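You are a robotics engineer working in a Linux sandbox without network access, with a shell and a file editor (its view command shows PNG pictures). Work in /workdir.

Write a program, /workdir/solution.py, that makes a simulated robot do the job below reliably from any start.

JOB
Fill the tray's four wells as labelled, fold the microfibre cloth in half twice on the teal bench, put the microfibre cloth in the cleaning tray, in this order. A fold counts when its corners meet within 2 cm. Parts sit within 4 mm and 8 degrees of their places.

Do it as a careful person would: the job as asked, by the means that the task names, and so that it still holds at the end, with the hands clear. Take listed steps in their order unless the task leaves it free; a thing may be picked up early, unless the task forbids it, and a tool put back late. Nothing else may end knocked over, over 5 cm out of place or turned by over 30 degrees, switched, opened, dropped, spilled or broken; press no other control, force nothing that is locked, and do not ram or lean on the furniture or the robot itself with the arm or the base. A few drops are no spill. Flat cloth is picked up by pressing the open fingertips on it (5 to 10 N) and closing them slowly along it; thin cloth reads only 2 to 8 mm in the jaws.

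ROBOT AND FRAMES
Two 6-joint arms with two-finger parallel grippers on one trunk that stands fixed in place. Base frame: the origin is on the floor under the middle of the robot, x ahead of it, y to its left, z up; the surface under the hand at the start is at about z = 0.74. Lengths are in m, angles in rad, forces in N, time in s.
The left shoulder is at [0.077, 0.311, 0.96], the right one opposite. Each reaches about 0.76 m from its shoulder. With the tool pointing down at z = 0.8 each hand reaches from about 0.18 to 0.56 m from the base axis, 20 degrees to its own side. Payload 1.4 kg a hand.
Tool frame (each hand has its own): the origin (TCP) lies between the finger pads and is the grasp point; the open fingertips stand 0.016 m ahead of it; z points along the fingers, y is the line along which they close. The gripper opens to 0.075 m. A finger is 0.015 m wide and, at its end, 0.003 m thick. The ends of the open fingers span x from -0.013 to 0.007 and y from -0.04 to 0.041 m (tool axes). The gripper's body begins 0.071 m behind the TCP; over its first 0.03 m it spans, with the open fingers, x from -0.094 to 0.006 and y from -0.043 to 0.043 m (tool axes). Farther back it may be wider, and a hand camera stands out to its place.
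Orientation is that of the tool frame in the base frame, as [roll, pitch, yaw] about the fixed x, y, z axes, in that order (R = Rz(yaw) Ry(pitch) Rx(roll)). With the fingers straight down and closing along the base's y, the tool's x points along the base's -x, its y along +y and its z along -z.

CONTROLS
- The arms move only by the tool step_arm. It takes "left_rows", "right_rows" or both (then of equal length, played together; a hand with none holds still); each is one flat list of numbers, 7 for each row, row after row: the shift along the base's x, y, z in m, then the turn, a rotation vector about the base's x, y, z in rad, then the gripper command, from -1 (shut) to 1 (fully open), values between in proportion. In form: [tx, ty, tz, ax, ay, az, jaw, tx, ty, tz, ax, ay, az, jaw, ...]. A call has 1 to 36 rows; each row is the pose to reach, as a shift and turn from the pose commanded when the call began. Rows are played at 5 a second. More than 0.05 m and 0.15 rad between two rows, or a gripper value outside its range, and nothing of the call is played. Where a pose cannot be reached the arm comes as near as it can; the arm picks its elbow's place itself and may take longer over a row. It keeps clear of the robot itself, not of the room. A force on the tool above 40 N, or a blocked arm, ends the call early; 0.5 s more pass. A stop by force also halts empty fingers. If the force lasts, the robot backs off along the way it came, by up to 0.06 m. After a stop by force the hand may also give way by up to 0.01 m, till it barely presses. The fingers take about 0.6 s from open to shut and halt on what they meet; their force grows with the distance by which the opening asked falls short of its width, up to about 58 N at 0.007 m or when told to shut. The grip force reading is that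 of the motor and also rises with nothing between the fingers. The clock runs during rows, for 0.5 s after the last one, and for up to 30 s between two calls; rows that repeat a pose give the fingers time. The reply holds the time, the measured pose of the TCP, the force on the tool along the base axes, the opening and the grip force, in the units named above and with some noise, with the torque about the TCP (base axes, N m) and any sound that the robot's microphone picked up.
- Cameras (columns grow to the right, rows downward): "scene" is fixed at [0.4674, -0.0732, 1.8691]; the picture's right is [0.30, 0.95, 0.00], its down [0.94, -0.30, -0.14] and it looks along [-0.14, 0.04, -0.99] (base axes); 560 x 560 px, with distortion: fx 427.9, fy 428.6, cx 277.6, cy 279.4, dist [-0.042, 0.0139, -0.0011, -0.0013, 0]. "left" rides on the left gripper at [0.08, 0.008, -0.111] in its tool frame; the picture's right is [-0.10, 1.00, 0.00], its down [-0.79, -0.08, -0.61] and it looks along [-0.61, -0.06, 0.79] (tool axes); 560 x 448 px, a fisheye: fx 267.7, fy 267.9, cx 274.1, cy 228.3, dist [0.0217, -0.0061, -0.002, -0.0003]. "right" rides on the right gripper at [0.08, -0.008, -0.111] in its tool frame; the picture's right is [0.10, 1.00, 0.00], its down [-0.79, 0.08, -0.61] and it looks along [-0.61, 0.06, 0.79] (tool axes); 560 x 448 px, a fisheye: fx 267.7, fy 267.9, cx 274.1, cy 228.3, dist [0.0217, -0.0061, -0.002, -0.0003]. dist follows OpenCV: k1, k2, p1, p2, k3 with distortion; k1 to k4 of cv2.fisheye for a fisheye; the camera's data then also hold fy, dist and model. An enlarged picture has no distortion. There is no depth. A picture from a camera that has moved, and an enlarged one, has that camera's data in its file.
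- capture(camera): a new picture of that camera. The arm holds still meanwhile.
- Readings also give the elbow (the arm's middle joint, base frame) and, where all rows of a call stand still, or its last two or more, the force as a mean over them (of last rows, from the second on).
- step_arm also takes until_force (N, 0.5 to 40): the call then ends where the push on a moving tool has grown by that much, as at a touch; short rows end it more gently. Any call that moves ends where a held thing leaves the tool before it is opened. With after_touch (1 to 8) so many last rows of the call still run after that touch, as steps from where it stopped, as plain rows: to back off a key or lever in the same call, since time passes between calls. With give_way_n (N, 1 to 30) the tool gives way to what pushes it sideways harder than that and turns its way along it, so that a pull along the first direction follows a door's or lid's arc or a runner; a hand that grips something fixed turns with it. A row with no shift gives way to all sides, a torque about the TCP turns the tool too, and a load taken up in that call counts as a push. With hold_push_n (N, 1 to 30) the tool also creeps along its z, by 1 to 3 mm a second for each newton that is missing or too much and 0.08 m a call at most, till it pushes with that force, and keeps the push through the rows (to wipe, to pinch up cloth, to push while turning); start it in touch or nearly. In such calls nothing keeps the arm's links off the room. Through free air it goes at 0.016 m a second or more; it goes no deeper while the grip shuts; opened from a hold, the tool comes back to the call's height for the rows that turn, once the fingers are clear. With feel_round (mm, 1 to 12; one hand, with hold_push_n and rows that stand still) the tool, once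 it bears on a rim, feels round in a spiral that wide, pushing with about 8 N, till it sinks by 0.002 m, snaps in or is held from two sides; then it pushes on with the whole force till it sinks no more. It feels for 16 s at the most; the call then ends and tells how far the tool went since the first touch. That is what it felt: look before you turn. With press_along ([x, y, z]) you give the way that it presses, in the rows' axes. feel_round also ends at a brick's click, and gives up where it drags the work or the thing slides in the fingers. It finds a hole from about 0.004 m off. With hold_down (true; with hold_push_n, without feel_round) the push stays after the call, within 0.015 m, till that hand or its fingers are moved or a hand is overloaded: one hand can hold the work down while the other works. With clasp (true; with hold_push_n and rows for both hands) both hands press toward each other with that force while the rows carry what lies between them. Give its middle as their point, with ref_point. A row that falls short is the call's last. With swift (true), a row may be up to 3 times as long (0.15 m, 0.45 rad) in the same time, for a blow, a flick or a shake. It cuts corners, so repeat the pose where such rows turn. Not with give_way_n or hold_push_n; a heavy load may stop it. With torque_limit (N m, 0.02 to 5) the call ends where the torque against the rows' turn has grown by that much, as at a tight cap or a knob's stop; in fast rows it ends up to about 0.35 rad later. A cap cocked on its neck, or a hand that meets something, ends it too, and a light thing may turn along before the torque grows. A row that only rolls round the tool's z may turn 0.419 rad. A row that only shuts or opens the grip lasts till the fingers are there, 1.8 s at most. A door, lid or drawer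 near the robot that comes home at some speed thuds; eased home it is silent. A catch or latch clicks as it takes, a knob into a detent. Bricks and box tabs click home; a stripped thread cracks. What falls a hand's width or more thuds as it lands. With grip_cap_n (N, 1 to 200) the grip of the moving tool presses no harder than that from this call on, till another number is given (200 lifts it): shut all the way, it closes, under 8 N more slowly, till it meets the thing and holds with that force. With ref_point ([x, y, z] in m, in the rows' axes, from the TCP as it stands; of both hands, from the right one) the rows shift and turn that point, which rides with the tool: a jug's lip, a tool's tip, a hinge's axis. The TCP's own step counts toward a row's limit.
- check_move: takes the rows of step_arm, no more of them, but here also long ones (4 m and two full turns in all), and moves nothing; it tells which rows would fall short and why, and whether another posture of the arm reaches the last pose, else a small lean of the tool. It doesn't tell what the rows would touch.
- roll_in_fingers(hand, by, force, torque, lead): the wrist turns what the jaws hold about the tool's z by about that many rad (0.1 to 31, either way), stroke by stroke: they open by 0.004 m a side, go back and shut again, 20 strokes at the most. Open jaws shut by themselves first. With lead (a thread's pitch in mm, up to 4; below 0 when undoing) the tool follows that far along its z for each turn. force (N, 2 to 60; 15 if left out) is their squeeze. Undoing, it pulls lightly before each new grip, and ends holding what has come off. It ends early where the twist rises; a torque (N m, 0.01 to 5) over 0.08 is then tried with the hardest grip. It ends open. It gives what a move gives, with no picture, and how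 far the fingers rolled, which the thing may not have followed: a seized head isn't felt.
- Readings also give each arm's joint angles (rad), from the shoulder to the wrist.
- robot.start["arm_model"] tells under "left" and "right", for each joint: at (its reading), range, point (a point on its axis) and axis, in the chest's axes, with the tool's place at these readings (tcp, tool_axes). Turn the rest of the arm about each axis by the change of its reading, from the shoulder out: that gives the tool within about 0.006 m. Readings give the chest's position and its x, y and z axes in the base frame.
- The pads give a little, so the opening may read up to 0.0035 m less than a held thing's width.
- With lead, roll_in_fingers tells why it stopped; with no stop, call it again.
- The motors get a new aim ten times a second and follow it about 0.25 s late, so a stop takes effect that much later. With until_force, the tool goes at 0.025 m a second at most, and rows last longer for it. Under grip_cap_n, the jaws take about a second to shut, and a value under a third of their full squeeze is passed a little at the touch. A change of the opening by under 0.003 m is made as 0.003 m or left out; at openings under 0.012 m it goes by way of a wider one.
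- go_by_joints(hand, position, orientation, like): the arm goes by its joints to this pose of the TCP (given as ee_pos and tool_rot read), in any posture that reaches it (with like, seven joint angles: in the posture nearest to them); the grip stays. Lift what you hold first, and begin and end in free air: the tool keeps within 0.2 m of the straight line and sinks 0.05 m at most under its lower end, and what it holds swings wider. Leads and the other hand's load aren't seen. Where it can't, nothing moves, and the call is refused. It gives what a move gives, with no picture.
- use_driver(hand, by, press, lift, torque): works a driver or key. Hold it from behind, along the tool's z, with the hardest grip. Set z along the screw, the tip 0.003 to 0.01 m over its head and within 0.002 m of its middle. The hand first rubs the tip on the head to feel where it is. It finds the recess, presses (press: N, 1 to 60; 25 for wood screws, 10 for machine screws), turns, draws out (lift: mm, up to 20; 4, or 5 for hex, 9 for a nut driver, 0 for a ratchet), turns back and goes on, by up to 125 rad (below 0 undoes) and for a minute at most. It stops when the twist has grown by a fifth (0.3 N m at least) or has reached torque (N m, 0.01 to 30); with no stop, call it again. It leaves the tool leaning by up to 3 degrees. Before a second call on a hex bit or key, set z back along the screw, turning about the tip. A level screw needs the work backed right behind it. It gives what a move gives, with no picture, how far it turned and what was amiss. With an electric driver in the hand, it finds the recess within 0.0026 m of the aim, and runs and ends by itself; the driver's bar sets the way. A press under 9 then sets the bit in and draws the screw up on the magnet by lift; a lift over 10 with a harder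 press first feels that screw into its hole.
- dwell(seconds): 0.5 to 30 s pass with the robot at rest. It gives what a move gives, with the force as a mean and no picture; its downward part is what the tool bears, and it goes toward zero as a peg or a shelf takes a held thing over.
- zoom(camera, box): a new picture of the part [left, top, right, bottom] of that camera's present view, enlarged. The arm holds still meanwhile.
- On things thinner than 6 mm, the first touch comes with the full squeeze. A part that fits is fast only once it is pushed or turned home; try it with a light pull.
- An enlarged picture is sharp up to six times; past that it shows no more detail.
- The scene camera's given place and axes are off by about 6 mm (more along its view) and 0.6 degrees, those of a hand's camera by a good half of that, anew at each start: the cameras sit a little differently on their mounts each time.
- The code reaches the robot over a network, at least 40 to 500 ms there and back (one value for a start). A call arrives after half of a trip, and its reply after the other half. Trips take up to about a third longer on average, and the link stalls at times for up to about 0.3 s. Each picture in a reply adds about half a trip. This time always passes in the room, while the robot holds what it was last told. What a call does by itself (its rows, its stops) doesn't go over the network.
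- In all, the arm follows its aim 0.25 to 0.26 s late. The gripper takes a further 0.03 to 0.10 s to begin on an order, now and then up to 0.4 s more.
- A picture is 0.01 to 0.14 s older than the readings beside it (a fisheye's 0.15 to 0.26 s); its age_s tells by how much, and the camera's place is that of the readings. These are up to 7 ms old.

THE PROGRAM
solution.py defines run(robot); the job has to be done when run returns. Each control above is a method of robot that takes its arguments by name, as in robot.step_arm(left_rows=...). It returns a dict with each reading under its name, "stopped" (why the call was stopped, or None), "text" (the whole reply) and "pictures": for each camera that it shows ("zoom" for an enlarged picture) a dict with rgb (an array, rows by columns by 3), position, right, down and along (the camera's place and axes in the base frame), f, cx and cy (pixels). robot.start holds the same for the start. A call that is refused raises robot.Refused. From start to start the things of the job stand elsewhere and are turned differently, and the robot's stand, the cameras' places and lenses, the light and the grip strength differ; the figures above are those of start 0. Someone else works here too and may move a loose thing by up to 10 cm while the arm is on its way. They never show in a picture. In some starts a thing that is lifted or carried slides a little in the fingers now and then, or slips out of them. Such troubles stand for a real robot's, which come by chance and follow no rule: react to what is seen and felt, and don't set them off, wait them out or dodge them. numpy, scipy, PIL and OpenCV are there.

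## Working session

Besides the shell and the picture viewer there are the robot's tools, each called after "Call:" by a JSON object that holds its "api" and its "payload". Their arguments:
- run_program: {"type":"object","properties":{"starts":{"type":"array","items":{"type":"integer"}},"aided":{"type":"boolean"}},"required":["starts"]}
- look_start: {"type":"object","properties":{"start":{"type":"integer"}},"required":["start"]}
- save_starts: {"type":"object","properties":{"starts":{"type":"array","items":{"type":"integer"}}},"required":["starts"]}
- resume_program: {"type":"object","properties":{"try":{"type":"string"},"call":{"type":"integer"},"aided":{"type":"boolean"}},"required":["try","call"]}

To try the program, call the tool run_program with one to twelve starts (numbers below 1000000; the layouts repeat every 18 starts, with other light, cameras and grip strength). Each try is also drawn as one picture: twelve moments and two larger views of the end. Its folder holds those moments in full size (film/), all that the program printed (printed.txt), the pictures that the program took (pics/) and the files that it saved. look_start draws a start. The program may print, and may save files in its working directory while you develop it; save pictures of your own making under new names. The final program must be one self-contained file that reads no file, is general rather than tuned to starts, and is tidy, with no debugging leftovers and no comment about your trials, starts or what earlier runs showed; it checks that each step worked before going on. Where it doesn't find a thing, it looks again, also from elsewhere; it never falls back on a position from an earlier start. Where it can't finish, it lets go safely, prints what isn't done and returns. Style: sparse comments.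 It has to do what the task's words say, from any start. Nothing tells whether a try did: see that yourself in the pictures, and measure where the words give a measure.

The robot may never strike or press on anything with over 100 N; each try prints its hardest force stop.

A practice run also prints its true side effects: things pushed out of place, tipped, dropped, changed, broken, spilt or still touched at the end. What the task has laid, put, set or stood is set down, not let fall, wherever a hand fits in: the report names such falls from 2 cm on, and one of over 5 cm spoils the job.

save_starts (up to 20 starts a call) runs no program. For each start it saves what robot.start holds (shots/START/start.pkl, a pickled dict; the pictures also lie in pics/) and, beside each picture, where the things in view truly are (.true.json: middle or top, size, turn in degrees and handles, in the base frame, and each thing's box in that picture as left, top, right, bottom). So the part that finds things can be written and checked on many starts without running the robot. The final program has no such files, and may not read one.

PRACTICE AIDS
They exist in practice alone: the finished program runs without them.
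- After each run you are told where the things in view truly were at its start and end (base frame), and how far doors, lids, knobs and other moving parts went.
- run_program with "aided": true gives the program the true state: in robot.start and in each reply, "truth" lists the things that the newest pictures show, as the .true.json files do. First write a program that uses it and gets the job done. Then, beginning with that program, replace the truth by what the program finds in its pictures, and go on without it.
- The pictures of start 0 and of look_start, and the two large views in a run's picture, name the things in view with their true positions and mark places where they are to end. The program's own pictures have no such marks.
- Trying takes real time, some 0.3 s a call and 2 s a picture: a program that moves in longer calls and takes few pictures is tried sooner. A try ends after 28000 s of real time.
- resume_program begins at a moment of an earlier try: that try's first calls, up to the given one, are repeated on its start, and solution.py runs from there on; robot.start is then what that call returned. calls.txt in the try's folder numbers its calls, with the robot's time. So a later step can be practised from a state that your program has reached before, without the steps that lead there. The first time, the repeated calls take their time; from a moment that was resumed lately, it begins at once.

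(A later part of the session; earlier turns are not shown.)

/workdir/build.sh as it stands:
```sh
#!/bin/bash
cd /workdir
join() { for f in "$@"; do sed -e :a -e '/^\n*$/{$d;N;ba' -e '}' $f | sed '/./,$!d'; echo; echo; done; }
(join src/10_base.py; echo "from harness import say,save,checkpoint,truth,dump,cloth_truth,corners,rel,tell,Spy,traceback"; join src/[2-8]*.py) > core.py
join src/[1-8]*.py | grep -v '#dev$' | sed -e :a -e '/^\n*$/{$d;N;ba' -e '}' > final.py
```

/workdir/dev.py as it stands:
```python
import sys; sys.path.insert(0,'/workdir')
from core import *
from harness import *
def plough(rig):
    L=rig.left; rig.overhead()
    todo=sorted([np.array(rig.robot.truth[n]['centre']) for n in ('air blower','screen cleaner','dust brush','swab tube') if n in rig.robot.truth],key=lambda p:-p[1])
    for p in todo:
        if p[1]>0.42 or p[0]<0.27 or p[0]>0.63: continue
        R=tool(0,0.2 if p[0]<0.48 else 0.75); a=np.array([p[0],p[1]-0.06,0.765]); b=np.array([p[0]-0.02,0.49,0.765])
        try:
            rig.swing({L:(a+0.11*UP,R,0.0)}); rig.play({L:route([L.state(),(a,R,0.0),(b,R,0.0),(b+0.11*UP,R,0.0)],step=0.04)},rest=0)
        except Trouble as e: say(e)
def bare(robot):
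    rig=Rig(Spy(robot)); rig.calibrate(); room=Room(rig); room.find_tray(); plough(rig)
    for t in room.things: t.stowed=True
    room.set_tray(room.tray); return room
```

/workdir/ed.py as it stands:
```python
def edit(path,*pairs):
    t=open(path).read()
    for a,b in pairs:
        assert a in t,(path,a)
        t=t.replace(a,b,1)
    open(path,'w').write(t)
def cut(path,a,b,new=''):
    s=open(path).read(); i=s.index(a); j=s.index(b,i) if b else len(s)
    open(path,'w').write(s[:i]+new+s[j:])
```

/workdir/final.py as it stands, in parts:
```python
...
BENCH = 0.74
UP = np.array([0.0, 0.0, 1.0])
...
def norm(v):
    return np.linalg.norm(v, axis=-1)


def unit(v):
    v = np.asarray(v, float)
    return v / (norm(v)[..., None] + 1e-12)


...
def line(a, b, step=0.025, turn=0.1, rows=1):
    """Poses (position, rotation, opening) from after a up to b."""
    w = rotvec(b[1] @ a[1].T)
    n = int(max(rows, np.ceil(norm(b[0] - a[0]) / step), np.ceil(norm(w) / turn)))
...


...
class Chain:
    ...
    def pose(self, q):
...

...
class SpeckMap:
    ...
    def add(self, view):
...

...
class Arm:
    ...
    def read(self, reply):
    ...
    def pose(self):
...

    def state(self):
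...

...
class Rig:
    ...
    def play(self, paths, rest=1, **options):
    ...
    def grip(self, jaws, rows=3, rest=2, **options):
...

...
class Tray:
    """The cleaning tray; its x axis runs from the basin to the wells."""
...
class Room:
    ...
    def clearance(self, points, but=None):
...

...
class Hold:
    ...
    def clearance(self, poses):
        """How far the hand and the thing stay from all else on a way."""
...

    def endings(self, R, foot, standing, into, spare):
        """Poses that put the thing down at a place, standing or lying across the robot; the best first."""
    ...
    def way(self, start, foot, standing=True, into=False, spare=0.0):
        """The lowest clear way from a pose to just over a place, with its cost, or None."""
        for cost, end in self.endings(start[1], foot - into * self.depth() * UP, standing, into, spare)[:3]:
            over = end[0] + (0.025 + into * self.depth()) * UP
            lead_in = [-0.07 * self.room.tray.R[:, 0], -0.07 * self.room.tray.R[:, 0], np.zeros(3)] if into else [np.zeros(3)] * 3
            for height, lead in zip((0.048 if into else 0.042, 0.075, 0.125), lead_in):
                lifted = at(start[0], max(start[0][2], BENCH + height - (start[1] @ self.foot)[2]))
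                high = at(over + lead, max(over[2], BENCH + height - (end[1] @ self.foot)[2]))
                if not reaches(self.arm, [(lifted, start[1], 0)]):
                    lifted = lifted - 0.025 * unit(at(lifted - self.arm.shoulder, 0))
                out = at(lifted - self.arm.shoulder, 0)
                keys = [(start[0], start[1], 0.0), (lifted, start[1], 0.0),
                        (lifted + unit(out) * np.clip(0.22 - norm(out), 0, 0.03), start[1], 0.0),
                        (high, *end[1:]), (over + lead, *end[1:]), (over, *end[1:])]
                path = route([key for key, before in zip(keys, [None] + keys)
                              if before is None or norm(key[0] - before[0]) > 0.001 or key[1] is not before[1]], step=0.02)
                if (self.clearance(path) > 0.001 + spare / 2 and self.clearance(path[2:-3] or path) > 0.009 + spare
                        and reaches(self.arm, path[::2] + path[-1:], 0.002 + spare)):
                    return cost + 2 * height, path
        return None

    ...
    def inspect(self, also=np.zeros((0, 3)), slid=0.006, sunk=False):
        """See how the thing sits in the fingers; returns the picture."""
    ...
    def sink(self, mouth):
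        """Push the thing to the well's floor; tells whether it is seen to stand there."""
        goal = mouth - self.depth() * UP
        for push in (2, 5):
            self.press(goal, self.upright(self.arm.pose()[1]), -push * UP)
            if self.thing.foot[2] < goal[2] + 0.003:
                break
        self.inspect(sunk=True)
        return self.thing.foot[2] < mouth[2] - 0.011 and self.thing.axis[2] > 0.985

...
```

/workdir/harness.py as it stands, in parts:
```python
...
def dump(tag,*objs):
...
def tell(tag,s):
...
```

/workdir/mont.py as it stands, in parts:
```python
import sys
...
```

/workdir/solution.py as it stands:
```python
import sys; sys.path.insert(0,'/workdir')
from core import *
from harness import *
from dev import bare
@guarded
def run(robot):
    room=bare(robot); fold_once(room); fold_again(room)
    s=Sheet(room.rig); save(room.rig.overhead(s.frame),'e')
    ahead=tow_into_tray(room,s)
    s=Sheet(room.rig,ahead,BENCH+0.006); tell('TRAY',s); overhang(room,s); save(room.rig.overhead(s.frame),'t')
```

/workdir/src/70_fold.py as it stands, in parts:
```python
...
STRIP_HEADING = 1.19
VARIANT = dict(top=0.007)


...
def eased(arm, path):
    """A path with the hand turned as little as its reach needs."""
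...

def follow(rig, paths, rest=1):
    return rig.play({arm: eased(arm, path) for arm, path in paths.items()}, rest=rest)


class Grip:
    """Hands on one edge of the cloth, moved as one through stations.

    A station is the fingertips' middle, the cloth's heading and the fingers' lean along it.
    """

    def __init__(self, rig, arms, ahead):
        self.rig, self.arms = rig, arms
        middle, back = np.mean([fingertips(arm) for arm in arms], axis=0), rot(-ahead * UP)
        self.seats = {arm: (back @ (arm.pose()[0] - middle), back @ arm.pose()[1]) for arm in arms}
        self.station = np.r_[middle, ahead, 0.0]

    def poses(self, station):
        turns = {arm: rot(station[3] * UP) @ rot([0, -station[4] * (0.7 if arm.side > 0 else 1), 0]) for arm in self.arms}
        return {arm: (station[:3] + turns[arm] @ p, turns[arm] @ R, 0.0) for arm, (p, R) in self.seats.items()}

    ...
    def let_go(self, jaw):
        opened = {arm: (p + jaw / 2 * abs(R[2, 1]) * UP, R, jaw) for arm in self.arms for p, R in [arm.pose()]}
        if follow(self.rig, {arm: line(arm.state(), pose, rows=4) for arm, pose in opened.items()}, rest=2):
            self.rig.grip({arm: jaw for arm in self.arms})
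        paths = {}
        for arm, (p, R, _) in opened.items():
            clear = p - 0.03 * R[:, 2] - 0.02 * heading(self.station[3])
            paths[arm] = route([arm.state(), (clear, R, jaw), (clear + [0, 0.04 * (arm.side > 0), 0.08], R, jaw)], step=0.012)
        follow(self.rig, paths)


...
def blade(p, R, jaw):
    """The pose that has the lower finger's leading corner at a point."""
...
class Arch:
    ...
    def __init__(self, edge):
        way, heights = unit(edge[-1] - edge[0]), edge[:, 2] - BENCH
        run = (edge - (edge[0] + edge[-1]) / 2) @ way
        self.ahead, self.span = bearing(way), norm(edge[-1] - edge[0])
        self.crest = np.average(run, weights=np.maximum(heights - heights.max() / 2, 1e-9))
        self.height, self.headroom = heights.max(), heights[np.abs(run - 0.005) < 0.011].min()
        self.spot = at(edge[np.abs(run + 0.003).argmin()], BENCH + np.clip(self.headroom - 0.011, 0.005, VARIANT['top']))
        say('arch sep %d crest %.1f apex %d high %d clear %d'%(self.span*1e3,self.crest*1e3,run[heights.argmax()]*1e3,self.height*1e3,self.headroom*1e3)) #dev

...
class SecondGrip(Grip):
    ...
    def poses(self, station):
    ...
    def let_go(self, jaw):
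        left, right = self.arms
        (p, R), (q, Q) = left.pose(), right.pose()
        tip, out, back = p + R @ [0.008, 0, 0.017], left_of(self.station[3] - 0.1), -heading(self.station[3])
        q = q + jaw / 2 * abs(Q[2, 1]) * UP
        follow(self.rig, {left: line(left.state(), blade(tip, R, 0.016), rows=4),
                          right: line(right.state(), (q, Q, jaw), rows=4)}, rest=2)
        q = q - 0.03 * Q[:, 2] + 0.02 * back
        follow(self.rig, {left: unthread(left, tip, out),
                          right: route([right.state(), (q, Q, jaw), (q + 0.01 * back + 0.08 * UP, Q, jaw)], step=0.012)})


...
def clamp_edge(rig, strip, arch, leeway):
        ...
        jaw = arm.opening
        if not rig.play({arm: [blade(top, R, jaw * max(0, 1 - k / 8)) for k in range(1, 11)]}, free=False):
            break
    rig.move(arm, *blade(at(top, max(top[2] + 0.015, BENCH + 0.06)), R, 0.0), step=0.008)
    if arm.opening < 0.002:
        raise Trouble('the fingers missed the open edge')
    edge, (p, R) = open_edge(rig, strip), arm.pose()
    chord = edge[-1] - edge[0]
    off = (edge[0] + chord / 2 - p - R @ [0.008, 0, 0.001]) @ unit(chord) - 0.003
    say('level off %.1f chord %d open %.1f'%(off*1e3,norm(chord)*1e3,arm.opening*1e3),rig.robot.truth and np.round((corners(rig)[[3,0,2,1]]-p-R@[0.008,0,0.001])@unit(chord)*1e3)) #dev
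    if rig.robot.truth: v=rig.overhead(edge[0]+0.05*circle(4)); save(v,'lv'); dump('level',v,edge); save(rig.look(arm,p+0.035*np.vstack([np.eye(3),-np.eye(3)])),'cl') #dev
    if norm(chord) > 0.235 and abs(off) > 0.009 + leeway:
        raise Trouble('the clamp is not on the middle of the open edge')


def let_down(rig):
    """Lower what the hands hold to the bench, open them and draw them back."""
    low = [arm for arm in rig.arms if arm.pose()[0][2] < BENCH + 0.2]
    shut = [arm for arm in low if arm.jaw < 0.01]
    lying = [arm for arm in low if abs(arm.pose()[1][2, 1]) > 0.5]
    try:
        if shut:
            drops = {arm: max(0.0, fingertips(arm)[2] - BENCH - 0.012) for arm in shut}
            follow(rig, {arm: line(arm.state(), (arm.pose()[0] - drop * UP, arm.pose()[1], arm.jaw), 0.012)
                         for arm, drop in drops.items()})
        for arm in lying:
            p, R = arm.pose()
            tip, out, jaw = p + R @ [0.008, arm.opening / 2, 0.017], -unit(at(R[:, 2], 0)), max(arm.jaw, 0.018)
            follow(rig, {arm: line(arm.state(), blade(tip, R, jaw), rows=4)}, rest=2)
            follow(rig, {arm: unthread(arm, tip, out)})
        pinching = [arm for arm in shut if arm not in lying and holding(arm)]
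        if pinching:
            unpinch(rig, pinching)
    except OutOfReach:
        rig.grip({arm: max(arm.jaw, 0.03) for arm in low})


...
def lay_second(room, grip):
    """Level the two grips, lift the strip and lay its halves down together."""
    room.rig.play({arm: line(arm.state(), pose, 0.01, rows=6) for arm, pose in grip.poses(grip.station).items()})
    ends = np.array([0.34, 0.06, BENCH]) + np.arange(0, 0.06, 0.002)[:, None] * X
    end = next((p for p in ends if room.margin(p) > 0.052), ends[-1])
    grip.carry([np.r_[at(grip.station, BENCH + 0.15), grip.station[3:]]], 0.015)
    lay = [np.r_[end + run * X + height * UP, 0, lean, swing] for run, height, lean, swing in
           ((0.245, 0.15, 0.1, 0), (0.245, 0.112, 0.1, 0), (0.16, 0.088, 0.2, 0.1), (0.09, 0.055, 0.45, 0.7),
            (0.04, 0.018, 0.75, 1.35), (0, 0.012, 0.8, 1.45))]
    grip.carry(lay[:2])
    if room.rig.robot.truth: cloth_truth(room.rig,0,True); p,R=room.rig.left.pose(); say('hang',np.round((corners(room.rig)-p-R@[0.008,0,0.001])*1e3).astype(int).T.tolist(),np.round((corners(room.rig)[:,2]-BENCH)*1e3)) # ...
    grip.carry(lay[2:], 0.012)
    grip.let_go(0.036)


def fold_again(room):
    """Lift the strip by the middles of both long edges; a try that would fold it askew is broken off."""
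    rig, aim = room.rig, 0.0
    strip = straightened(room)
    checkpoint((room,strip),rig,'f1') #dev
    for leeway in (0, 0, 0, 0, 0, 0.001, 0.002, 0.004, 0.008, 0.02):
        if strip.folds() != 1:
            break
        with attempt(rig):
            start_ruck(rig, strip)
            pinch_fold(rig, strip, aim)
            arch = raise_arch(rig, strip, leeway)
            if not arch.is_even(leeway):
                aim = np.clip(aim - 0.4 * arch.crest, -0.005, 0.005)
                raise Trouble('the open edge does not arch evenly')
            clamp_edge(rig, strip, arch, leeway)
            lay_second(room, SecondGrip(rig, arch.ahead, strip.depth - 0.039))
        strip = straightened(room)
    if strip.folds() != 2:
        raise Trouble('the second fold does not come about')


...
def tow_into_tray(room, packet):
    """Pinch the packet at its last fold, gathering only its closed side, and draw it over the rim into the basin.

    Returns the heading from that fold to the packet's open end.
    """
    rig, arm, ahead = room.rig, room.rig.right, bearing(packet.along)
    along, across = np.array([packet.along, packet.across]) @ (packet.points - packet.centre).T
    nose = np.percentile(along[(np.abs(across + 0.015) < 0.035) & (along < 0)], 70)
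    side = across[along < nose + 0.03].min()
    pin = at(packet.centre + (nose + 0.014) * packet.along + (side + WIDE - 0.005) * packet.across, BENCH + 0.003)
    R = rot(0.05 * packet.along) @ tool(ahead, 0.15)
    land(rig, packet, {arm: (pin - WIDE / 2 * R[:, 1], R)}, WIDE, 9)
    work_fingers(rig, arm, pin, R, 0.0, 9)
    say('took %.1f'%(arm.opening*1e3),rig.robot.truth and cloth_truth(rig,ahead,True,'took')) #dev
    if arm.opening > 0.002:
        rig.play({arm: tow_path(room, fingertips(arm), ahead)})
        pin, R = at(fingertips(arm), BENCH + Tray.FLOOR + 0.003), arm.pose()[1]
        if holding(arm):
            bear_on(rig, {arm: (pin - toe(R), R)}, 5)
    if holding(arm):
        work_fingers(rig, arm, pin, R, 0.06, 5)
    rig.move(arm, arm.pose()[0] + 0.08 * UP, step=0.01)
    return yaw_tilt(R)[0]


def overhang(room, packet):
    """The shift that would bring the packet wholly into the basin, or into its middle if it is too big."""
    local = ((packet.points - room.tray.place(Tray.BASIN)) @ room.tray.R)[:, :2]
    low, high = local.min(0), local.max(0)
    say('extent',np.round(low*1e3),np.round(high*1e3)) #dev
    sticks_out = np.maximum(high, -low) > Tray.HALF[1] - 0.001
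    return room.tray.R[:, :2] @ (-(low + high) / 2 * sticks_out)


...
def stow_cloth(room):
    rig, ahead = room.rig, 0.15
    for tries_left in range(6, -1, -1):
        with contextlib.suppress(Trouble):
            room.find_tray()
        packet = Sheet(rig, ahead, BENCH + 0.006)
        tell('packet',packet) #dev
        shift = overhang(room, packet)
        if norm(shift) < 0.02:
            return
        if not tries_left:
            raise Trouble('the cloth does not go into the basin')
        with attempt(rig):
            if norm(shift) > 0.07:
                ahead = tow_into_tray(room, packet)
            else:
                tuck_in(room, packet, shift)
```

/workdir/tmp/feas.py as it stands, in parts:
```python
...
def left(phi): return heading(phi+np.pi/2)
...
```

```bash
cd /workdir && cat > tmp/e1.py <<'EOF'
from ed import *
F='src/70_fold.py'
edit(F,
("VARIANT = dict(top=0.007)\n",""),
("np.abs(run + 0.003).argmin()], BENCH + np.clip(self.headroom - 0.011, 0.005, VARIANT['top']))","np.abs(run + 0.005).argmin()], BENCH + np.clip(self.headroom - 0.011, 0.005, 0.007))"),
("@ unit(chord) - 0.003","@ unit(chord) - 0.005"),
("""def follow(rig, paths, rest=1):
    return rig.play({arm: eased(arm, path) for arm, path in paths.items()}, rest=rest)
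""",'''def follow(rig, paths, rest=1):
    """Play paths; a hand that comes too near the robot's body goes on a little farther out."""
    for _ in range(3):
        stop = rig.play({arm: eased(arm, path) for arm, path in paths.items()}, rest=rest)
        near = [arm for arm in paths if arm.pose()[0][0] < 0.38]
        if stop != 'out of reach' or not near:
            break
        for arm, path in paths.items():
            done = np.argmin([norm(p - arm.pose()[0]) + abs(jaw - arm.jaw) for p, _, jaw in path])
            paths[arm] = [(p + 0.008 * X * (arm in near), R, jaw) for p, R, jaw in path[done:]]
    return stop


def open_hands(rig, poses):
    follow(rig, {arm: line(arm.state(), pose, rows=4) for arm, pose in poses.items()}, rest=2)
    shut = {arm: jaw for arm, (_, _, jaw) in poses.items() if arm.opening < jaw - 0.005}
    if shut:
        rig.grip(shut, free=False)
'''),
("""        if follow(self.rig, {arm: line(arm.state(), pose, rows=4) for arm, pose in opened.items()}, rest=2):
            self.rig.grip({arm: jaw for arm in self.arms})
""","""        open_hands(self.rig, opened)
"""),
("""        follow(self.rig, {left: line(left.state(), blade(tip, R, 0.016), rows=4),
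                          right: line(right.state(), (q, Q, jaw), rows=4)}, rest=2)
""","""        open_hands(self.rig, {left: blade(tip, R, 0.016), right: (q, Q, jaw)})
"""),
("""            follow(rig, {arm: line(arm.state(), blade(tip, R, jaw), rows=4)}, rest=2)
""","""            open_hands(rig, {arm: blade(tip, R, jaw)})
"""),
("np.array([0.34, 0.06, BENCH])","np.array([0.348, 0.06, BENCH])"),
("""    lay = [np.r_[end + run * X + height * UP, 0, lean, swing] for run, height, lean, swing in
           ((0.245, 0.15, 0.1, 0), (0.245, 0.112, 0.1, 0), (0.16, 0.088, 0.2, 0.1), (0.09, 0.055, 0.45, 0.7),
            (0.04, 0.018, 0.75, 1.35), (0, 0.012, 0.8, 1.45))]
""","""    lay = [np.r_[end + way, 0, lean, swing] for *way, lean, swing in
           ((0.24, 0.015, 0.15, 0.1, 0), (0.24, 0.015, 0.112, 0.1, 0), (0.158, 0.008, 0.088, 0.2, 0.1),
            (0.09, 0, 0.055, 0.45, 0.7), (0.04, 0, 0.018, 0.75, 1.35), (0, 0, 0.012, 0.8, 1.45))]
"""),
("(0, 0, 0, 0, 0, 0.001, 0.002, 0.004, 0.008, 0.02)","(0, 0, 0, 0.002, 0.004, 0.008, 0.02, 0.02)"),
("""Pinch the packet at its last fold, gathering only its closed side, and draw it over the rim into the basin.""",
 """Pinch the packet at its last fold, with one finger beside its closed side, and draw it over the rim into the basin."""),
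("> Tray.HALF[1] - 0.001","> Tray.HALF[1] + 0.012"),
("""    rig, ahead = room.rig, 0.15
    for tries_left in range(6, -1, -1):""","""    rig, ahead, tucks = room.rig, 0.15, 0
    for tries_left in range(6, -1, -1):"""),
("""        if norm(shift) < 0.02:
            return
""","""        if norm(shift) < 0.02 + 0.015 * tucks:
            return
"""),
("""            if norm(shift) > 0.07:
                ahead = tow_into_tray(room, packet)
            else:
""","""            if norm(shift) > 0.07 or tucks > 1:
                ahead = tow_into_tray(room, packet)
            else:
                tucks += 1
"""),
)
F='src/55_wells.py'
edit(F,
("""        self.inspect(sunk=True)
""","""        felt = self.thing.foot[2]
        self.inspect(sunk=True)
"""),
("return self.thing.foot[2] < mouth[2] - 0.011 and self.thing.axis[2] > 0.985",
 "return (felt + self.thing.foot[2]) / 2 < max(goal[2] + 0.004, mouth[2] - 0.0145) and self.thing.axis[2] > 0.985"),
("""        for cost, end in self.endings(start[1], foot - into""","""        tight = min(0.001 + spare / 2, self.clearance([start]) - 0.001)
        for cost, end in self.endings(start[1], foot - into"""),
("self.clearance(path) > 0.001 + spare / 2 and","self.clearance(path) > tight and"),
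)
EOF
python tmp/e1.py && ./build.sh && python - <<'EOF'
import ast,re
s=open('/workdir/final.py').read()
t=ast.parse(s)
names=set()
for n in ast.walk(t):
    if isinstance(n,(ast.FunctionDef,ast.ClassDef)): names.add(n.name)
for n in t.body:
    if isinstance(n,ast.Assign):
        for x in ast.walk(n.targets[0]):
            if isinstance(x,ast.Name): names.add(x.id)
for n in sorted(names):
    if len(re.findall(r'\b'+n+r'\b',s))<2: print('unused',n)
print(len(s.splitlines()), [w for w in ('say(','truth','dump(','checkpoint','VARIANT','tell(') if w in s])
EOF
python -m pyflakes final.py 2>&1 | head; grep -h "bottom\|  seen" runs/*165*/printed.txt 2>/dev/null | head -5; ls
```

```text
2385 []
python3.13: No module named pyflakes
__pycache__
build.sh
core.py
core_old.py
d2.py
dev.py
dry.py
ed.py
exp.py
exp2.py
exp3.py
exp4.py
exp5.py
exp6.py
final.py
harness.py
mont.py
pic.py
pics
prof.py
runs
shots
show.sh
sol_a.py
sol_keep.py
solution.py
src
src_bak156
src_bak160
src_bak163
src_bak165
start0
sum.sh
t1.py
t10.py
t11.py
t12.py
t2.py
t20.py
t21.py
t22.py
t23.py
t24.py
t3.py
t4.py
t5.py
t6.py
t7.py
t8.py
t9.py
tmp
vis.py
zm.sh
```

```bash
cd /workdir && cp final.py solution.py && cp -r src src_bak172 && python -c "import solution"
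```

```text
(no output)
```

Call:
{"api": "run_program", "payload": {"starts": [414,415,416,417,418]}}

```text
start 414: the program ran to its end; ended at 728 s after 341 calls; force stops 0; side effects: none; picture: runs/172_start414/film.png
truly, at the start (base frame, m): air blower middle [0.46, 0.302, 0.792], turned -76.0 degrees; screen cleaner middle [0.413, 0.219, 0.794], turned 173.0 degrees; dust brush middle [0.685, 0.184, 0.781], turned -142.0 degrees; swab tube middle [0.502, 0.137, 0.779], turned -75.0 degrees; microfibre cloth middle [0.491, -0.045, 0.742], its own corners [[0.299, 0.068, 0.741], [0.374, -0.235, 0.741], [0.683, -0.155, 0.741], [0.607, 0.14, 0.741]], 99% lying open; teal bench top [0.598, -0.375, 0.74], turned -90.0 degrees; tray top [0.413, -0.365, 0.744], turned -90.0 degrees; cleaning tray middle [0.45, -0.365, 0.754], turned -90.0 degrees
truly, at the end (base frame, m): air blower middle [0.559, -0.292, 0.796], turned -164.0 degrees; screen cleaner middle [0.559, -0.349, 0.798], turned 114.0 degrees; dust brush middle [0.56, -0.402, 0.785], turned 145.0 degrees; swab tube middle [0.559, -0.445, 0.783], turned -119.0 degrees; microfibre cloth middle [0.403, -0.366, 0.752], its own corners [[0.351, -0.269, 0.747], [0.34, -0.283, 0.748], [0.341, -0.303, 0.752], [0.353, -0.27, 0.745]], 24% lying open; teal bench top [0.598, -0.375, 0.74], turned -90.0 degrees; tray top [0.413, -0.365, 0.744], turned -90.0 degrees; white phone middle [0.383, -0.64, 0.745], turned -90.0 degrees; bridge bar middle [0.314, -0.765, 0.745], turned -90.0 degrees; thumb nut middle [0.37, -0.765, 0.747], turned 0.0 degrees; thumb nut middle [0.428, -0.765, 0.747], turned 0.0 degrees
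The job is done.

start 415: the program ran to its end; ended at 848 s after 419 calls; force stops 0; side effects: none; picture: runs/172_start415/film.png
truly, at the start (base frame, m): air blower middle [0.397, 0.367, 0.792], turned -165.0 degrees; screen cleaner middle [0.509, 0.387, 0.794], turned -177.0 degrees; dust brush middle [0.598, 0.407, 0.781], turned 33.0 degrees; swab tube middle [0.481, 0.241, 0.779], turned -53.0 degrees; microfibre cloth middle [0.521, 0.056, 0.742], its own corners [[0.339, 0.185, 0.741], [0.389, -0.124, 0.741], [0.703, -0.069, 0.741], [0.652, 0.231, 0.741]], 99% lying open; teal bench top [0.598, -0.275, 0.74], turned -90.0 degrees; tray top [0.413, -0.265, 0.744], turned -90.0 degrees; cleaning tray middle [0.45, -0.265, 0.754], turned -90.0 degrees
truly, at the end (base frame, m): air blower middle [0.559, -0.193, 0.796], turned 90.0 degrees; screen cleaner middle [0.56, -0.25, 0.798], turned 79.0 degrees; dust brush middle [0.56, -0.302, 0.785], turned -43.0 degrees; swab tube middle [0.56, -0.346, 0.783], turned -145.0 degrees; microfibre cloth middle [0.405, -0.28, 0.752], its own corners [[0.337, -0.203, 0.747], [0.331, -0.209, 0.748], [0.327, -0.216, 0.749], [0.344, -0.203, 0.745]], 22% lying open; teal bench top [0.598, -0.275, 0.74], turned -90.0 degrees; tray top [0.413, -0.265, 0.744], turned -90.0 degrees; bridge bar middle [0.314, -0.665, 0.745], turned -90.0 degrees; thumb nut middle [0.37, -0.665, 0.747], turned 0.0 degrees; white phone middle [0.383, -0.54, 0.745], turned -90.0 degrees; thumb nut middle [0.428, -0.665, 0.747], turned 0.0 degrees; pressure plate middle [0.383, -0.79, 0.748], turned -90.0 degrees
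The job is done.

start 416: the program ran to its end; ended at 685 s after 360 calls; force stops 0; side effects: none; picture: runs/172_start416/film.png
truly, at the start (base frame, m): air blower middle [0.344, 0.215, 0.792], turned -28.0 degrees; screen cleaner middle [0.293, 0.291, 0.794], turned 150.0 degrees; dust brush middle [0.243, 0.389, 0.781], turned -7.0 degrees; swab tube middle [0.242, 0.263, 0.779], turned -93.0 degrees; microfibre cloth middle [0.389, 0.001, 0.742], its own corners [[0.207, 0.129, 0.741], [0.257, -0.179, 0.741], [0.571, -0.124, 0.741], [0.519, 0.177, 0.741]], 99% lying open; teal bench top [0.498, -0.325, 0.74], turned -90.0 degrees; tray top [0.313, -0.315, 0.744], turned -90.0 degrees; cleaning tray middle [0.35, -0.315, 0.754], turned -90.0 degrees
truly, at the end (base frame, m): air blower middle [0.46, -0.243, 0.796], turned -88.0 degrees; screen cleaner middle [0.46, -0.301, 0.798], turned 77.0 degrees; dust brush middle [0.46, -0.351, 0.785], turned 26.0 degrees; swab tube middle [0.459, -0.395, 0.783], turned 178.0 degrees; microfibre cloth middle [0.308, -0.327, 0.754], its own corners [[0.251, -0.242, 0.746], [0.246, -0.246, 0.747], [0.234, -0.267, 0.748], [0.258, -0.244, 0.745]], 20% lying open; teal bench top [0.498, -0.325, 0.74], turned -90.0 degrees; tray top [0.313, -0.315, 0.744], turned -90.0 degrees; white phone middle [0.283, -0.59, 0.745], turned -90.0 degrees; bridge bar middle [0.214, -0.715, 0.745], turned -90.0 degrees; thumb nut middle [0.27, -0.715, 0.747], turned 0.0 degrees; thumb nut middle [0.328, -0.715, 0.747], turned 0.0 degrees; green pad middle [0.423, -0.55, 0.744], turned 0.0 degrees; pressure plate middle [0.283, -0.84, 0.748], turned -90.0 degrees; cleaning tray middle [0.35, -0.315, 0.754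], turned -90.0 degrees
Trying again: the dust brush is not to be seen.
Trying again: the dust brush is not to be seen.
The job is done.

start 417: the program ran to its end; ended at 1173 s after 585 calls; force stops 0; side effects: none; picture: runs/172_start417/film.png
truly, at the start (base frame, m): air blower middle [0.483, 0.302, 0.792], turned 117.0 degrees; screen cleaner middle [0.521, 0.185, 0.794], turned -165.0 degrees; dust brush middle [0.583, 0.19, 0.781], turned -5.0 degrees; swab tube middle [0.464, 0.189, 0.779], turned -64.0 degrees; microfibre cloth middle [0.541, -0.017, 0.742], its own corners [[0.358, 0.111, 0.741], [0.41, -0.198, 0.741], [0.724, -0.141, 0.741], [0.67, 0.159, 0.741]], 99% lying open; teal bench top [0.648, -0.325, 0.74], turned -90.0 degrees; tray top [0.463, -0.315, 0.744], turned -90.0 degrees; cleaning tray middle [0.5, -0.315, 0.754], turned -90.0 degrees
truly, at the end (base frame, m): air blower middle [0.609, -0.242, 0.796], turned 41.0 degrees; screen cleaner middle [0.609, -0.3, 0.798], turned 107.0 degrees; dust brush middle [0.609, -0.353, 0.785], turned -84.0 degrees; swab tube middle [0.609, -0.395, 0.783], turned -91.0 degrees; microfibre cloth middle [0.456, -0.335, 0.754], its own corners [[0.41, -0.263, 0.746], [0.385, -0.246, 0.745], [0.381, -0.251, 0.745], [0.411, -0.266, 0.745]], 21% lying open; teal bench top [0.648, -0.325, 0.74], turned -90.0 degrees; tray top [0.462, -0.315, 0.744], turned -90.0 degrees; bridge bar middle [0.364, -0.715, 0.745], turned -90.0 degrees; white phone middle [0.433, -0.59, 0.745], turned -90.0 degrees; thumb nut middle [0.42, -0.715, 0.747], turned 0.0 degrees
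Trying again: the dust brush is no longer where it was.
Trying again: the open edge does not arch evenly.
Trying again: the open edge does not arch evenly.
Trying again: the open edge does not arch evenly.
The job is done.

start 418: the program ran to its end; ended at 888 s after 487 calls; force stops 0; side effects: none; picture: runs/172_start418/film.png
truly, at the start (base frame, m): air blower middle [0.396, 0.413, 0.792], turned -144.0 degrees; screen cleaner middle [0.246, 0.412, 0.794], turned 70.0 degrees; dust brush middle [0.322, 0.306, 0.781], turned 153.0 degrees; swab tube middle [0.263, 0.275, 0.779], turned -58.0 degrees; microfibre cloth middle [0.447, 0.114, 0.742], its own corners [[0.288, 0.27, 0.741], [0.288, -0.043, 0.741], [0.607, -0.039, 0.741], [0.604, 0.266, 0.741]], 98% lying open; teal bench top [0.498, -0.225, 0.74], turned -90.0 degrees; tray top [0.313, -0.215, 0.744], turned -90.0 degrees; cleaning tray middle [0.35, -0.215, 0.754], turned -90.0 degrees
truly, at the end (base frame, m): air blower middle [0.46, -0.143, 0.796], turned 127.0 degrees; screen cleaner middle [0.46, -0.2, 0.798], turned -96.0 degrees; dust brush middle [0.461, -0.252, 0.785], turned 73.0 degrees; swab tube middle [0.46, -0.295, 0.783], turned -133.0 degrees; microfibre cloth middle [0.306, -0.22, 0.752], its own corners [[0.249, -0.127, 0.747], [0.244, -0.132, 0.749], [0.243, -0.153, 0.752], [0.255, -0.133, 0.745]], 22% lying open; teal bench top [0.498, -0.225, 0.74], turned -90.0 degrees; tray top [0.313, -0.215, 0.744], turned -90.0 degrees; bridge bar middle [0.214, -0.615, 0.745], turned -90.0 degrees; thumb nut middle [0.27, -0.615, 0.747], turned 0.0 degrees; white phone middle [0.283, -0.49, 0.745], turned -90.0 degrees; thumb nut middle [0.328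, -0.615, 0.747], turned 0.0 degrees; pressure plate middle [0.283, -0.74, 0.748], turned -90.0 degrees; green pad middle [0.423, -0.45, 0.744], turned 0.0 degrees; red pad middle [0.423, -0.78, 0.744], turned 0.0 degrees
Trying again: the screen cleaner does not sit in the fingers.
Trying again: the clamp is not on the middle of the open edge.
The job is done.
```

```bash
cd /workdir; cat harness.py | sed -n 1,140p; for s in 340 341 342 345 346; do echo == $s; grep -n "packet\|took\|hang\|level\|strip" runs/171_start$s/printed.txt | tail -12 | cut -c1-260; done
```

```text
import pickle, numpy as np, time, traceback, os, glob
np.set_printoptions(precision=4,suppress=True,linewidth=200)
def say(*a):
    with open('dev.txt','a') as f: print(*a,file=f)
class Spy:
    def __init__(s,r): s.r=r; s.start=r.start; s.Refused=r.Refused; s.n=0; s.truth={}; s.t=0; s.keep(r.start)
    def keep(s,x):
        for t in x.get('truth',[]) or []: s.truth[t['name']]=t
        s.t=x.get('t',s.t)
    def __getattr__(s,name):
        if name.startswith('__'): raise AttributeError(name)
        f=getattr(s.r,name)
        def g(**k):
            x=f(**k); s.n+=1; s.keep(x); s.last=x
            extra=[l for l in x['text'].split('\n') if not l.startswith(('t:','left_','right_','chest','left joints','right joints','taken','every row')) and 'times;' not in l and not l.startswith('stops so far')]
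            if extra: say(f'   [{s.n} {name} t={s.t}]',extra)
            return x
        return g
def checkpoint(obj,rig,tag):
    r=rig.robot; rig.robot=None
    pickle.dump(obj,open(f'cp_{tag}.pkl','wb')); rig.robot=r
    say('CHECKPOINT',tag,'call',r.n,'t',r.t)
def restore(robot,path):
    obj=pickle.load(open('/workdir/runs/'+path,'rb')); rig=getattr(obj,'rig',obj); rig.robot=Spy(robot)
    import core
    for a in rig.arms: a.__dict__.setdefault('friction',core.FRICTION)
    return obj
def save(view,name):
    import cv2
    cv2.imwrite(name+'.png',view.rgb[...,::-1])
def st(arm,tag=''):
    from core import yaw_tilt
    p,R=arm.pose()
    say(f'{tag} {arm.name[0]} p',p,'yt',np.round(np.degrees(yaw_tilt(R)),1),'roll %.1f'%np.degrees(R[2,1]),'F',arm.force,'open %.1f g %.1f'%(arm.opening*1e3,arm.grip),'lag',np.round((arm.aim-arm.q)*1e3))
def corners(rig): return np.array(rig.robot.truth['microfibre cloth']['own_corners'])
def truth(rig,th):
    t=rig.robot.truth.get(th.name); return 'true %s tilt %s'%(np.round(np.array(t['centre'])*1e3).astype(int),t.get('tilt')) if t else '-'
def dump(tag,*objs):
    n=len(glob.glob('dump_*')); pickle.dump(objs,open(f'dump_{n}_{tag}.pkl','wb'))
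def cloth_truth(rig,th,fresh=False,tag=None):
    from core import rot,UP,at,BENCH
    if fresh or tag:
        t=rig.robot.truth.get('microfibre cloth'); c=np.array(t['centre'] if t else [0.45,0.08,0.74])
        v=rig.overhead(at(c,0.75)+np.array([[0.17,0.17,0],[-0.17,-0.17,0],[0.17,-0.17,0],[-0.17,0.17,0]]))
        if tag: save(v,tag)
    if 'microfibre cloth' not in rig.robot.truth: return '-'
    C=corners(rig); D=np.round((C-C.mean(0))@rot(th*UP)*1e3).astype(int); G=np.linalg.norm(C[:,None]-C[None],axis=-1)*1e3
    return 'max %2d pairs %2d %2d along %s across %s up %s mid %s'%(G.max(),G[0,3],G[1,2],D[:,0],D[:,1],np.round((C[:,2]-BENCH)*1e3).astype(int),np.round(C.mean(0)[:2]*1e3).astype(int))
def startno(): return int(os.getcwd().split('start')[-1].split('_')[0])
def guarded(f):
    def run(robot):
        try: f(robot)
        except Exception: say(traceback.format_exc()[-700:])
    return run
def load(robot,run,tag):
    p=sorted(glob.glob('/workdir/runs/%s_start%d/cp_%s.pkl'%(run,startno(),tag)))[-1]
    obj=pickle.load(open(p,'rb')); first=obj[0] if isinstance(obj,tuple) else obj; getattr(first,'rig',first).robot=Spy(robot); return obj
def rel(rig,tag,pic=None):
    from core import bearing
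    cloth_truth(rig,0,True,pic); C=corners(rig); c=np.array(rig.robot.truth['microfibre cloth']['centre'])
    say(tag,'open %.1f'%(rig.right.opening*1e3),'hd %d'%np.degrees(bearing(C.mean(0)-c)),cloth_truth(rig,bearing(C.mean(0)-c)-0.73))
def tell(tag,s):
    b=np.arctan2(s.along[1],s.along[0])
    say(tag,np.round(s.centre[:2]*1e3),np.round([s.depth*1e3,s.width*1e3,np.degrees(b),s.area*1e3]),'folds',s.folds(),cloth_truth(s.rig,b) if s.rig.robot.truth else '')
== 340
== 341
== 342
== 345
== 346
```

View /workdir/runs/172_start414/film.png

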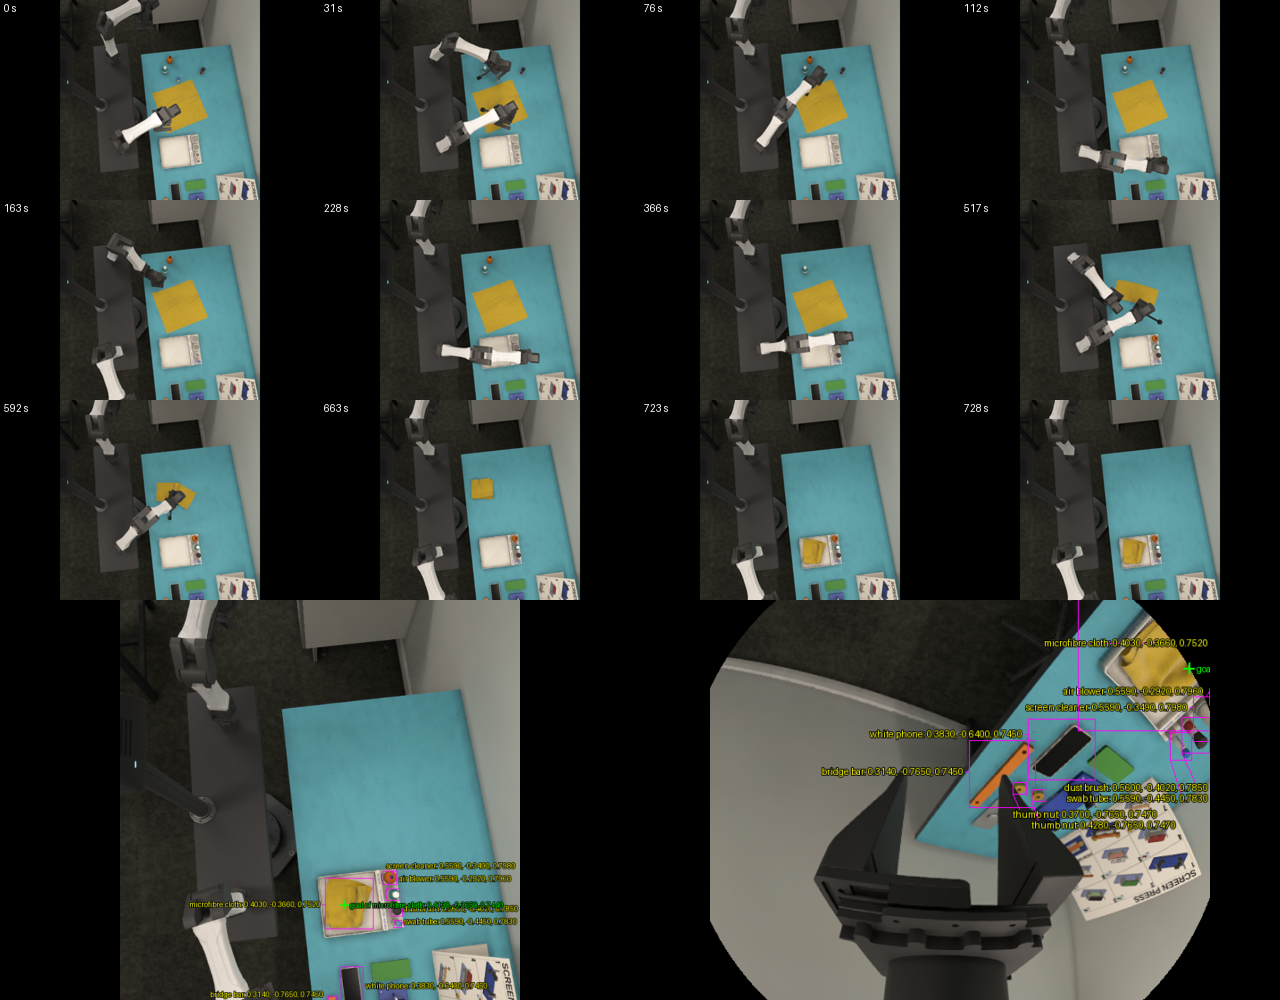

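```bash
cd /workdir && for s in 340 341 342 345 346; do echo == $s; grep "^packet\|^took\|^hang\|^level\|^strip" runs/171_start$s/dev.txt | tail -8 | cut -c1-240; done; for s in 414 415 416 417 418; do ls runs/172_start$s/pics | grep png | tail -18 | tr '\n' ' '; echo; done
```

```text
== 340
strip [472.  76.] [140. 317.  68.  45.] folds 1 max 319 pairs  4  2 along [-1  1  1 -1] across [ 160 -158 -159  157] up [1 1 3 3] mid [500 141]
level off -2.4 chord 262 open 2.4 [-128. -132.  131.  132.]
hang [[-5, 32, 38, -19], [19, 27, 25, 13], [-155, -116, -111, -153]] [ 2. 41. 46.  4.]
strip [369.  70.] [140. 161.  99.  23.] folds 2 max 20 pairs 10 20 along [ 2 -1  1 -2] across [-9  9 -1  1] up [ 3  3 21  1] mid [430 150]
took 8.8 max 19 pairs 10 17 along [ 8 -7  0 -1] across [ 2 -2  1 -2] up [ 3  4 20  1] mid [427 150]
== 341
strip [475.  44.] [139. 278.  80.  40.] folds 1 max 309 pairs 12  5 along [ 0  0 -2  3] across [ 156 -148 -153  145] up [1 1 2 3] mid [488 113]
strip [475.  64.] [141. 315.  77.  45.] folds 1 max 323 pairs  7  5 along [ 0  0 -2  2] across [ 162 -157 -161  156] up [1 1 2 2] mid [490 133]
strip [470.  49.] [141. 286.  79.  41.] folds 1 max 310 pairs  8  6 along [-1  0 -3  3] across [ 156 -149 -155  148] up [1 1 2 2] mid [484 118]
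strip [475.  58.] [140. 311.  79.  44.] folds 1 max 324 pairs  8  5 along [ 0  0 -3  3] across [ 163 -157 -161  155] up [1 1 2 2] mid [488 128]
level off 0.4 chord 261 open 2.3 [-126. -132.  140.  135.]
hang [[-8, 26, 56, -19], [22, 42, 44, 30], [-154, -95, -94, -138]] [ 4. 63. 64. 20.]
strip [372.  78.] [132. 147.  92.  23.] folds 2 max 22 pairs 22  1 along [ 0 -3 -3  6] across [-11   1   0  11] up [1 4 3 1] mid [431 151]
took 4.3 max 24 pairs 24 12 along [ 12  -3   1 -10] across [-4 -7  5  6] up [1 4 1 1] mid [429 148]
== 342
strip [472.  45.] [141. 314.  67.  46.] folds 1 max 318 pairs  3  2 along [ 0  0  1 -1] across [ 159 -158 -159  158] up [1 1 3 3] mid [498 110]
level off -6.4 chord 257 open 2.4 [-130. -133.  125.  124.]
hang [[-4, 24, 25, -8], [26, 34, 32, 21], [-153, -126, -107, -153]] [ 9. 36. 55.  9.]
strip [381.  78.] [143. 155.  93.  24.] folds 2 max 20 pairs  8 10 along [-2  2  8 -8] across [-8  1 10 -3] up [3 5 5 1] mid [448 158]
took 6.8 max 23 pairs  8 13 along [  9   0 -13   4] across [-2  2  8 -7] up [3 5 5 1] mid [442 152]
== 345
strip [471.  48.] [137. 318.  67.  45.] folds 1 max 317 pairs  5  2 along [-1  3  4 -6] across [ 159 -157 -159  156] up [1 1 3 3] mid [498 110]
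strip [459.  34.] [137. 290.  66.  42.] folds 1 max 315 pairs  4  3 along [-1  1  2 -2] across [ 158 -155 -157  154] up [1 1 3 3] mid [487  96]
strip [464.  43.] [140. 316.  68.  44.] folds 1 max 321 pairs  4  3 along [-1  0  2 -1] across [ 161 -158 -160  157] up [1 1 3 3] mid [491 107]
level off -2.7 chord 263 open 3.1 [-128. -133.  131.  130.]
hang [[-16, 15, 38, -14], [-7, 24, 24, -11], [-156, -114, -110, -156]] [ 1. 43. 47.  1.]
strip [371.  79.] [151. 149. 101.  24.] folds 2 max 24 pairs  9  2 along [ -8   8  10 -10] across [-11   7   6  -2] up [2 4 5 1] mid [434 162]
took 8.6 max 23 pairs  9  2 along [10 -6 -6  1] across [ -8   8   9 -10] up [2 4 6 1] mid [432 162]
== 346
strip [476.  83.] [141. 314.  67.  45.] folds 1 max 318 pairs  3  2 along [-1  1  2 -3] across [ 160 -158 -159  157] up [1 1 3 3] mid [503 146]
level off 1.0 chord 258 open 2.7 [-124. -127.  130.  133.]
hang [[-12, 24, 35, -17], [8, 21, 24, 5], [-158, -131, -113, -154]] [ 6. 33. 51. 10.]
strip [379.  77.] [140. 160.  99.  24.] folds 2 max 20 pairs  8 11 along [-4  3 10 -9] across [-6 -1  8  0] up [3 4 5 1] mid [441 156]
took 8.4 max 17 pairs  7 10 along [ 6  1 -7 -1] across [-3  2  8 -8] up [2 4 6 1] mid [438 154]
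358_scene.png 359_zoom.png 360_scene.png 361_zoom.png 362_scene.png 363_zoom.png 365_right.png 368_zoom.png 380_scene.png 381_zoom.png 382_scene.png 383_zoom.png 384_scene.png 385_zoom.png 386_zoom.png 387_zoom.png 388_zoom.png 389_zoom.png 
438_scene.png 439_zoom.png 440_scene.png 441_zoom.png 442_scene.png 443_zoom.png 445_right.png 449_zoom.png 460_scene.png 461_zoom.png 462_scene.png 463_zoom.png 464_scene.png 465_zoom.png 466_zoom.png 467_zoom.png 468_zoom.png 469_zoom.png 
373_scene.png 374_zoom.png 375_scene.png 376_zoom.png 377_scene.png 378_zoom.png 380_right.png 385_zoom.png 396_scene.png 397_zoom.png 398_scene.png 399_zoom.png 400_scene.png 401_zoom.png 402_zoom.png 403_zoom.png 404_zoom.png 405_zoom.png 
609_scene.png 610_zoom.png 611_scene.png 612_zoom.png 613_scene.png 614_zoom.png 616_right.png 619_zoom.png 629_scene.png 630_zoom.png 631_scene.png 632_zoom.png 633_scene.png 634_zoom.png 635_zoom.png 636_zoom.png 637_zoom.png 638_zoom.png 
505_scene.png 506_zoom.png 507_scene.png 508_zoom.png 509_scene.png 510_zoom.png 512_right.png 517_zoom.png 528_scene.png 529_zoom.png 530_scene.png 531_zoom.png 532_scene.png 533_zoom.png 534_zoom.png 535_zoom.png 536_zoom.png 537_zoom.png 
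```

```bash
cd /workdir && r=runs/172_start; python mont.py tmp/m.png 5 0.55 ${r}414/pics/363_zoom.png ${r}415/pics/443_zoom.png ${r}416/pics/378_zoom.png ${r}417/pics/614_zoom.png ${r}418/pics/510_zoom.png ${r}414/pics/385_zoom.png ${r}415/pics/465_zoom.png ${r}416/pics/401_zoom.png ${r}417/pics/634_zoom.png ${r}418/pics/533_zoom.png; for s in 340 341 342 345 346; do tail -4 runs/171_start$s/dev.txt | cut -c1-200; done; cat solution.py | head -0; ls -t *.py | head; cat exp6.py | head -60
```

```text
took 8.8 max 19 pairs 10 17 along [ 8 -7  0 -1] across [ 2 -2  1 -2] up [ 3  4 20  1] mid [427 150]
bore [ 0. -1.  0.]
TRAY [ 400. -277.] [153. 122.  90.  19.] folds 2 max 15 pairs  6  8 along [ 4  1 -7  2] across [-1  3  5 -7] up [ 6  7 10  5] mid [ 335 -200]
extent [ -83. -101.] [57. 71.]
took 4.3 max 24 pairs 24 12 along [ 12  -3   1 -10] across [-4 -7  5  6] up [1 4 1 1] mid [429 148]
bore [ 0. -1. -0.]
TRAY [ 401. -270.] [146. 128.  73.  21.] folds 2 max 26 pairs 24  5 along [16 -7 -4 -5] across [-9  5  1  3] up [7 6 9 5] mid [ 347 -186]
extent [-93. -85.] [70. 92.]
took 6.8 max 23 pairs  8 13 along [  9   0 -13   4] across [-2  2  8 -7] up [3 5 5 1] mid [442 152]
bore [-1. -0. -0.]
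TRAY [ 398. -371.] [153. 122.  78.  20.] folds 2 max 30 pairs  5 19 along [  9   1 -18   8] across [-2  2  8 -8] up [7 9 9 5] mid [ 338 -288]
extent [-88. -92.] [63. 86.]
took 8.6 max 23 pairs  9  2 along [10 -6 -6  1] across [ -8   8   9 -10] up [2 4 6 1] mid [432 162]
bore [0. 2. 1.]
TRAY [ 446. -343.] [141. 122.  91.  19.] folds 2 max 29 pairs  6  6 along [  9  -5 -11   7] across [ -6   8  11 -12] up [7 7 8 5] mid [ 384 -266]
extent [ -90. -106.] [49. 58.]
took 8.4 max 17 pairs  7 10 along [ 6  1 -7 -1] across [-3  2  8 -8] up [2 4 6 1] mid [438 154]
bore [ 0. -0.  2.]
TRAY [ 307. -229.] [153. 123.  81.  19.] folds 2 max 17 pairs  6 11 along [  5   2 -10   3] across [-1  3  5 -6] up [ 7  8 10  5] mid [ 250 -143]
extent [-70. -97.] [70. 77.]
solution.py
final.py
core.py
dev.py
t24.py
t21.py
t23.py
ed.py
t22.py
t20.py
import sys; sys.path.insert(0,'/workdir')
from exp5 import *
def fill(room,things):
    rig=room.rig
    for th in things:
        for k in range(5):
            if th.stowed: break
            rig.park(*[a for a in rig.arms if norm(a.pose()[0]-[0.13,0.57*a.side,1.0])>0.05] or [rig.left])
            room.find([t for t in room.things if not t.stowed]); say('==',th.name,np.round(th.middle()*1e3).astype(int),th.axis,truth(rig,th),'t',rig.robot.t)
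            checkpoint(room,rig,'%d%d'%(th.well,k))
            try: advance(room,th)
            except Trouble as e: say('TROUBLE',e); return
def droop(rig,tag):
    old=rig.right.droop.copy(); f=[(a.friction.copy(),a.droop.copy()) for a in rig.arms]; rig.feel_friction(); a=rig.right
    p,R=a.chain.pose(a.q); p2,R2=a.chain.pose(a.q+a.droop)
    say(tag,'droop was',np.round(old*1e3),'now',np.round(a.droop*1e3),'cart',np.round((p2-p)*1e3,1),np.round(rotvec(R2@R.T)*1e3),'fr',np.round(a.friction*1e3))
def resync(rig,a):
    p,R=a.chain.pose(a.aim)
    r=rig.robot.go_by_joints(hand=a.name,position=[float(v) for v in p],orientation=[float(v) for v in Rotation.from_matrix(R).as_euler('xyz')])
    a.read(r); say('gbj',np.round((a.aim-a.q)*1e3))
def spy_lead(rig):
    old=rig.send; log=[]
    def send(*a,**k):
        r=old(*a,**k); arm=rig.right; log.append((arm.q.copy(),arm.aim.copy(),arm.lead(),arm.force,arm.torque,'feel_round' in k)); pickle.dump(log,open('lead.pkl','wb')); return r
    rig.send=send
def feel_test(h,trials):
    rig,arm=h.rig,h.arm; rig.look(arm); mouth=h.sight_well(0.008)
    for o,w in trials:
        g=mouth+np.r_[o,0]/1000; R=h.upright(arm.pose()[1])
        rig.move(arm,*h.pose_for(g+0.004*UP,R),step=0.006); rig.settle({arm:h.pose_for(g+0.003*UP,R)},0.0008,3); m0=mouth; mouth=h.sight_well(0.003); show(h,mouth,'hover w%d'%w); s0=h.foot
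        t=rig.robot.t; stop=rig.feel_down(arm,w); show(h,mouth,'   felt %.0f s'%(rig.robot.t-t))
        rig.move(arm,at(arm.pose()[0],h.pose_for(mouth+0.012*UP,R)[0][2]),step=0.006); m0=mouth; mouth=h.sight_well(0.004); say('   tray moved',np.round((mouth-m0)*1e3,1),'seat',np.round((h.foot-s0)*1e3,1),'droop',np.round(arm.droop*1e3))
def tilt_test(h,offs):
    rig,arm=h.rig,h.arm; rig.look(arm); mouth=h.sight_well(0.008)
    for o in offs:
        e=np.r_[o,0]/1000; h.hover(mouth+e,0.002); mouth=h.sight_well(0.004); h.hover(mouth+e,0.001); show(h,mouth,'hover %s'%str(o)); s0=h.foot
        ok=h.slip_in(mouth+e); show(h,mouth,'   %s'%ok); R=h.upright(arm.pose()[1])
        if ok: h.press(mouth+e-0.0235*UP,R,-3*UP); show(h,mouth,'   bottom')
        rig.play({arm:route([arm.state(),h.pose_for(mouth+0.002*UP,R),h.pose_for(mouth+0.012*UP,h.leaning()[0])],step=0.005)}); m0=mouth; mouth=h.sight_well(0.005); say('   tray moved',np.round((mouth-m0)*1e3,1),'seat',np.round((h.foot-s0)*1e3,1))
def renew(room):
    for t,n in zip(room.things,the_things()):
        for k in ('shape','hold','girth','squeeze'): setattr(t,k,getattr(n,k))
```

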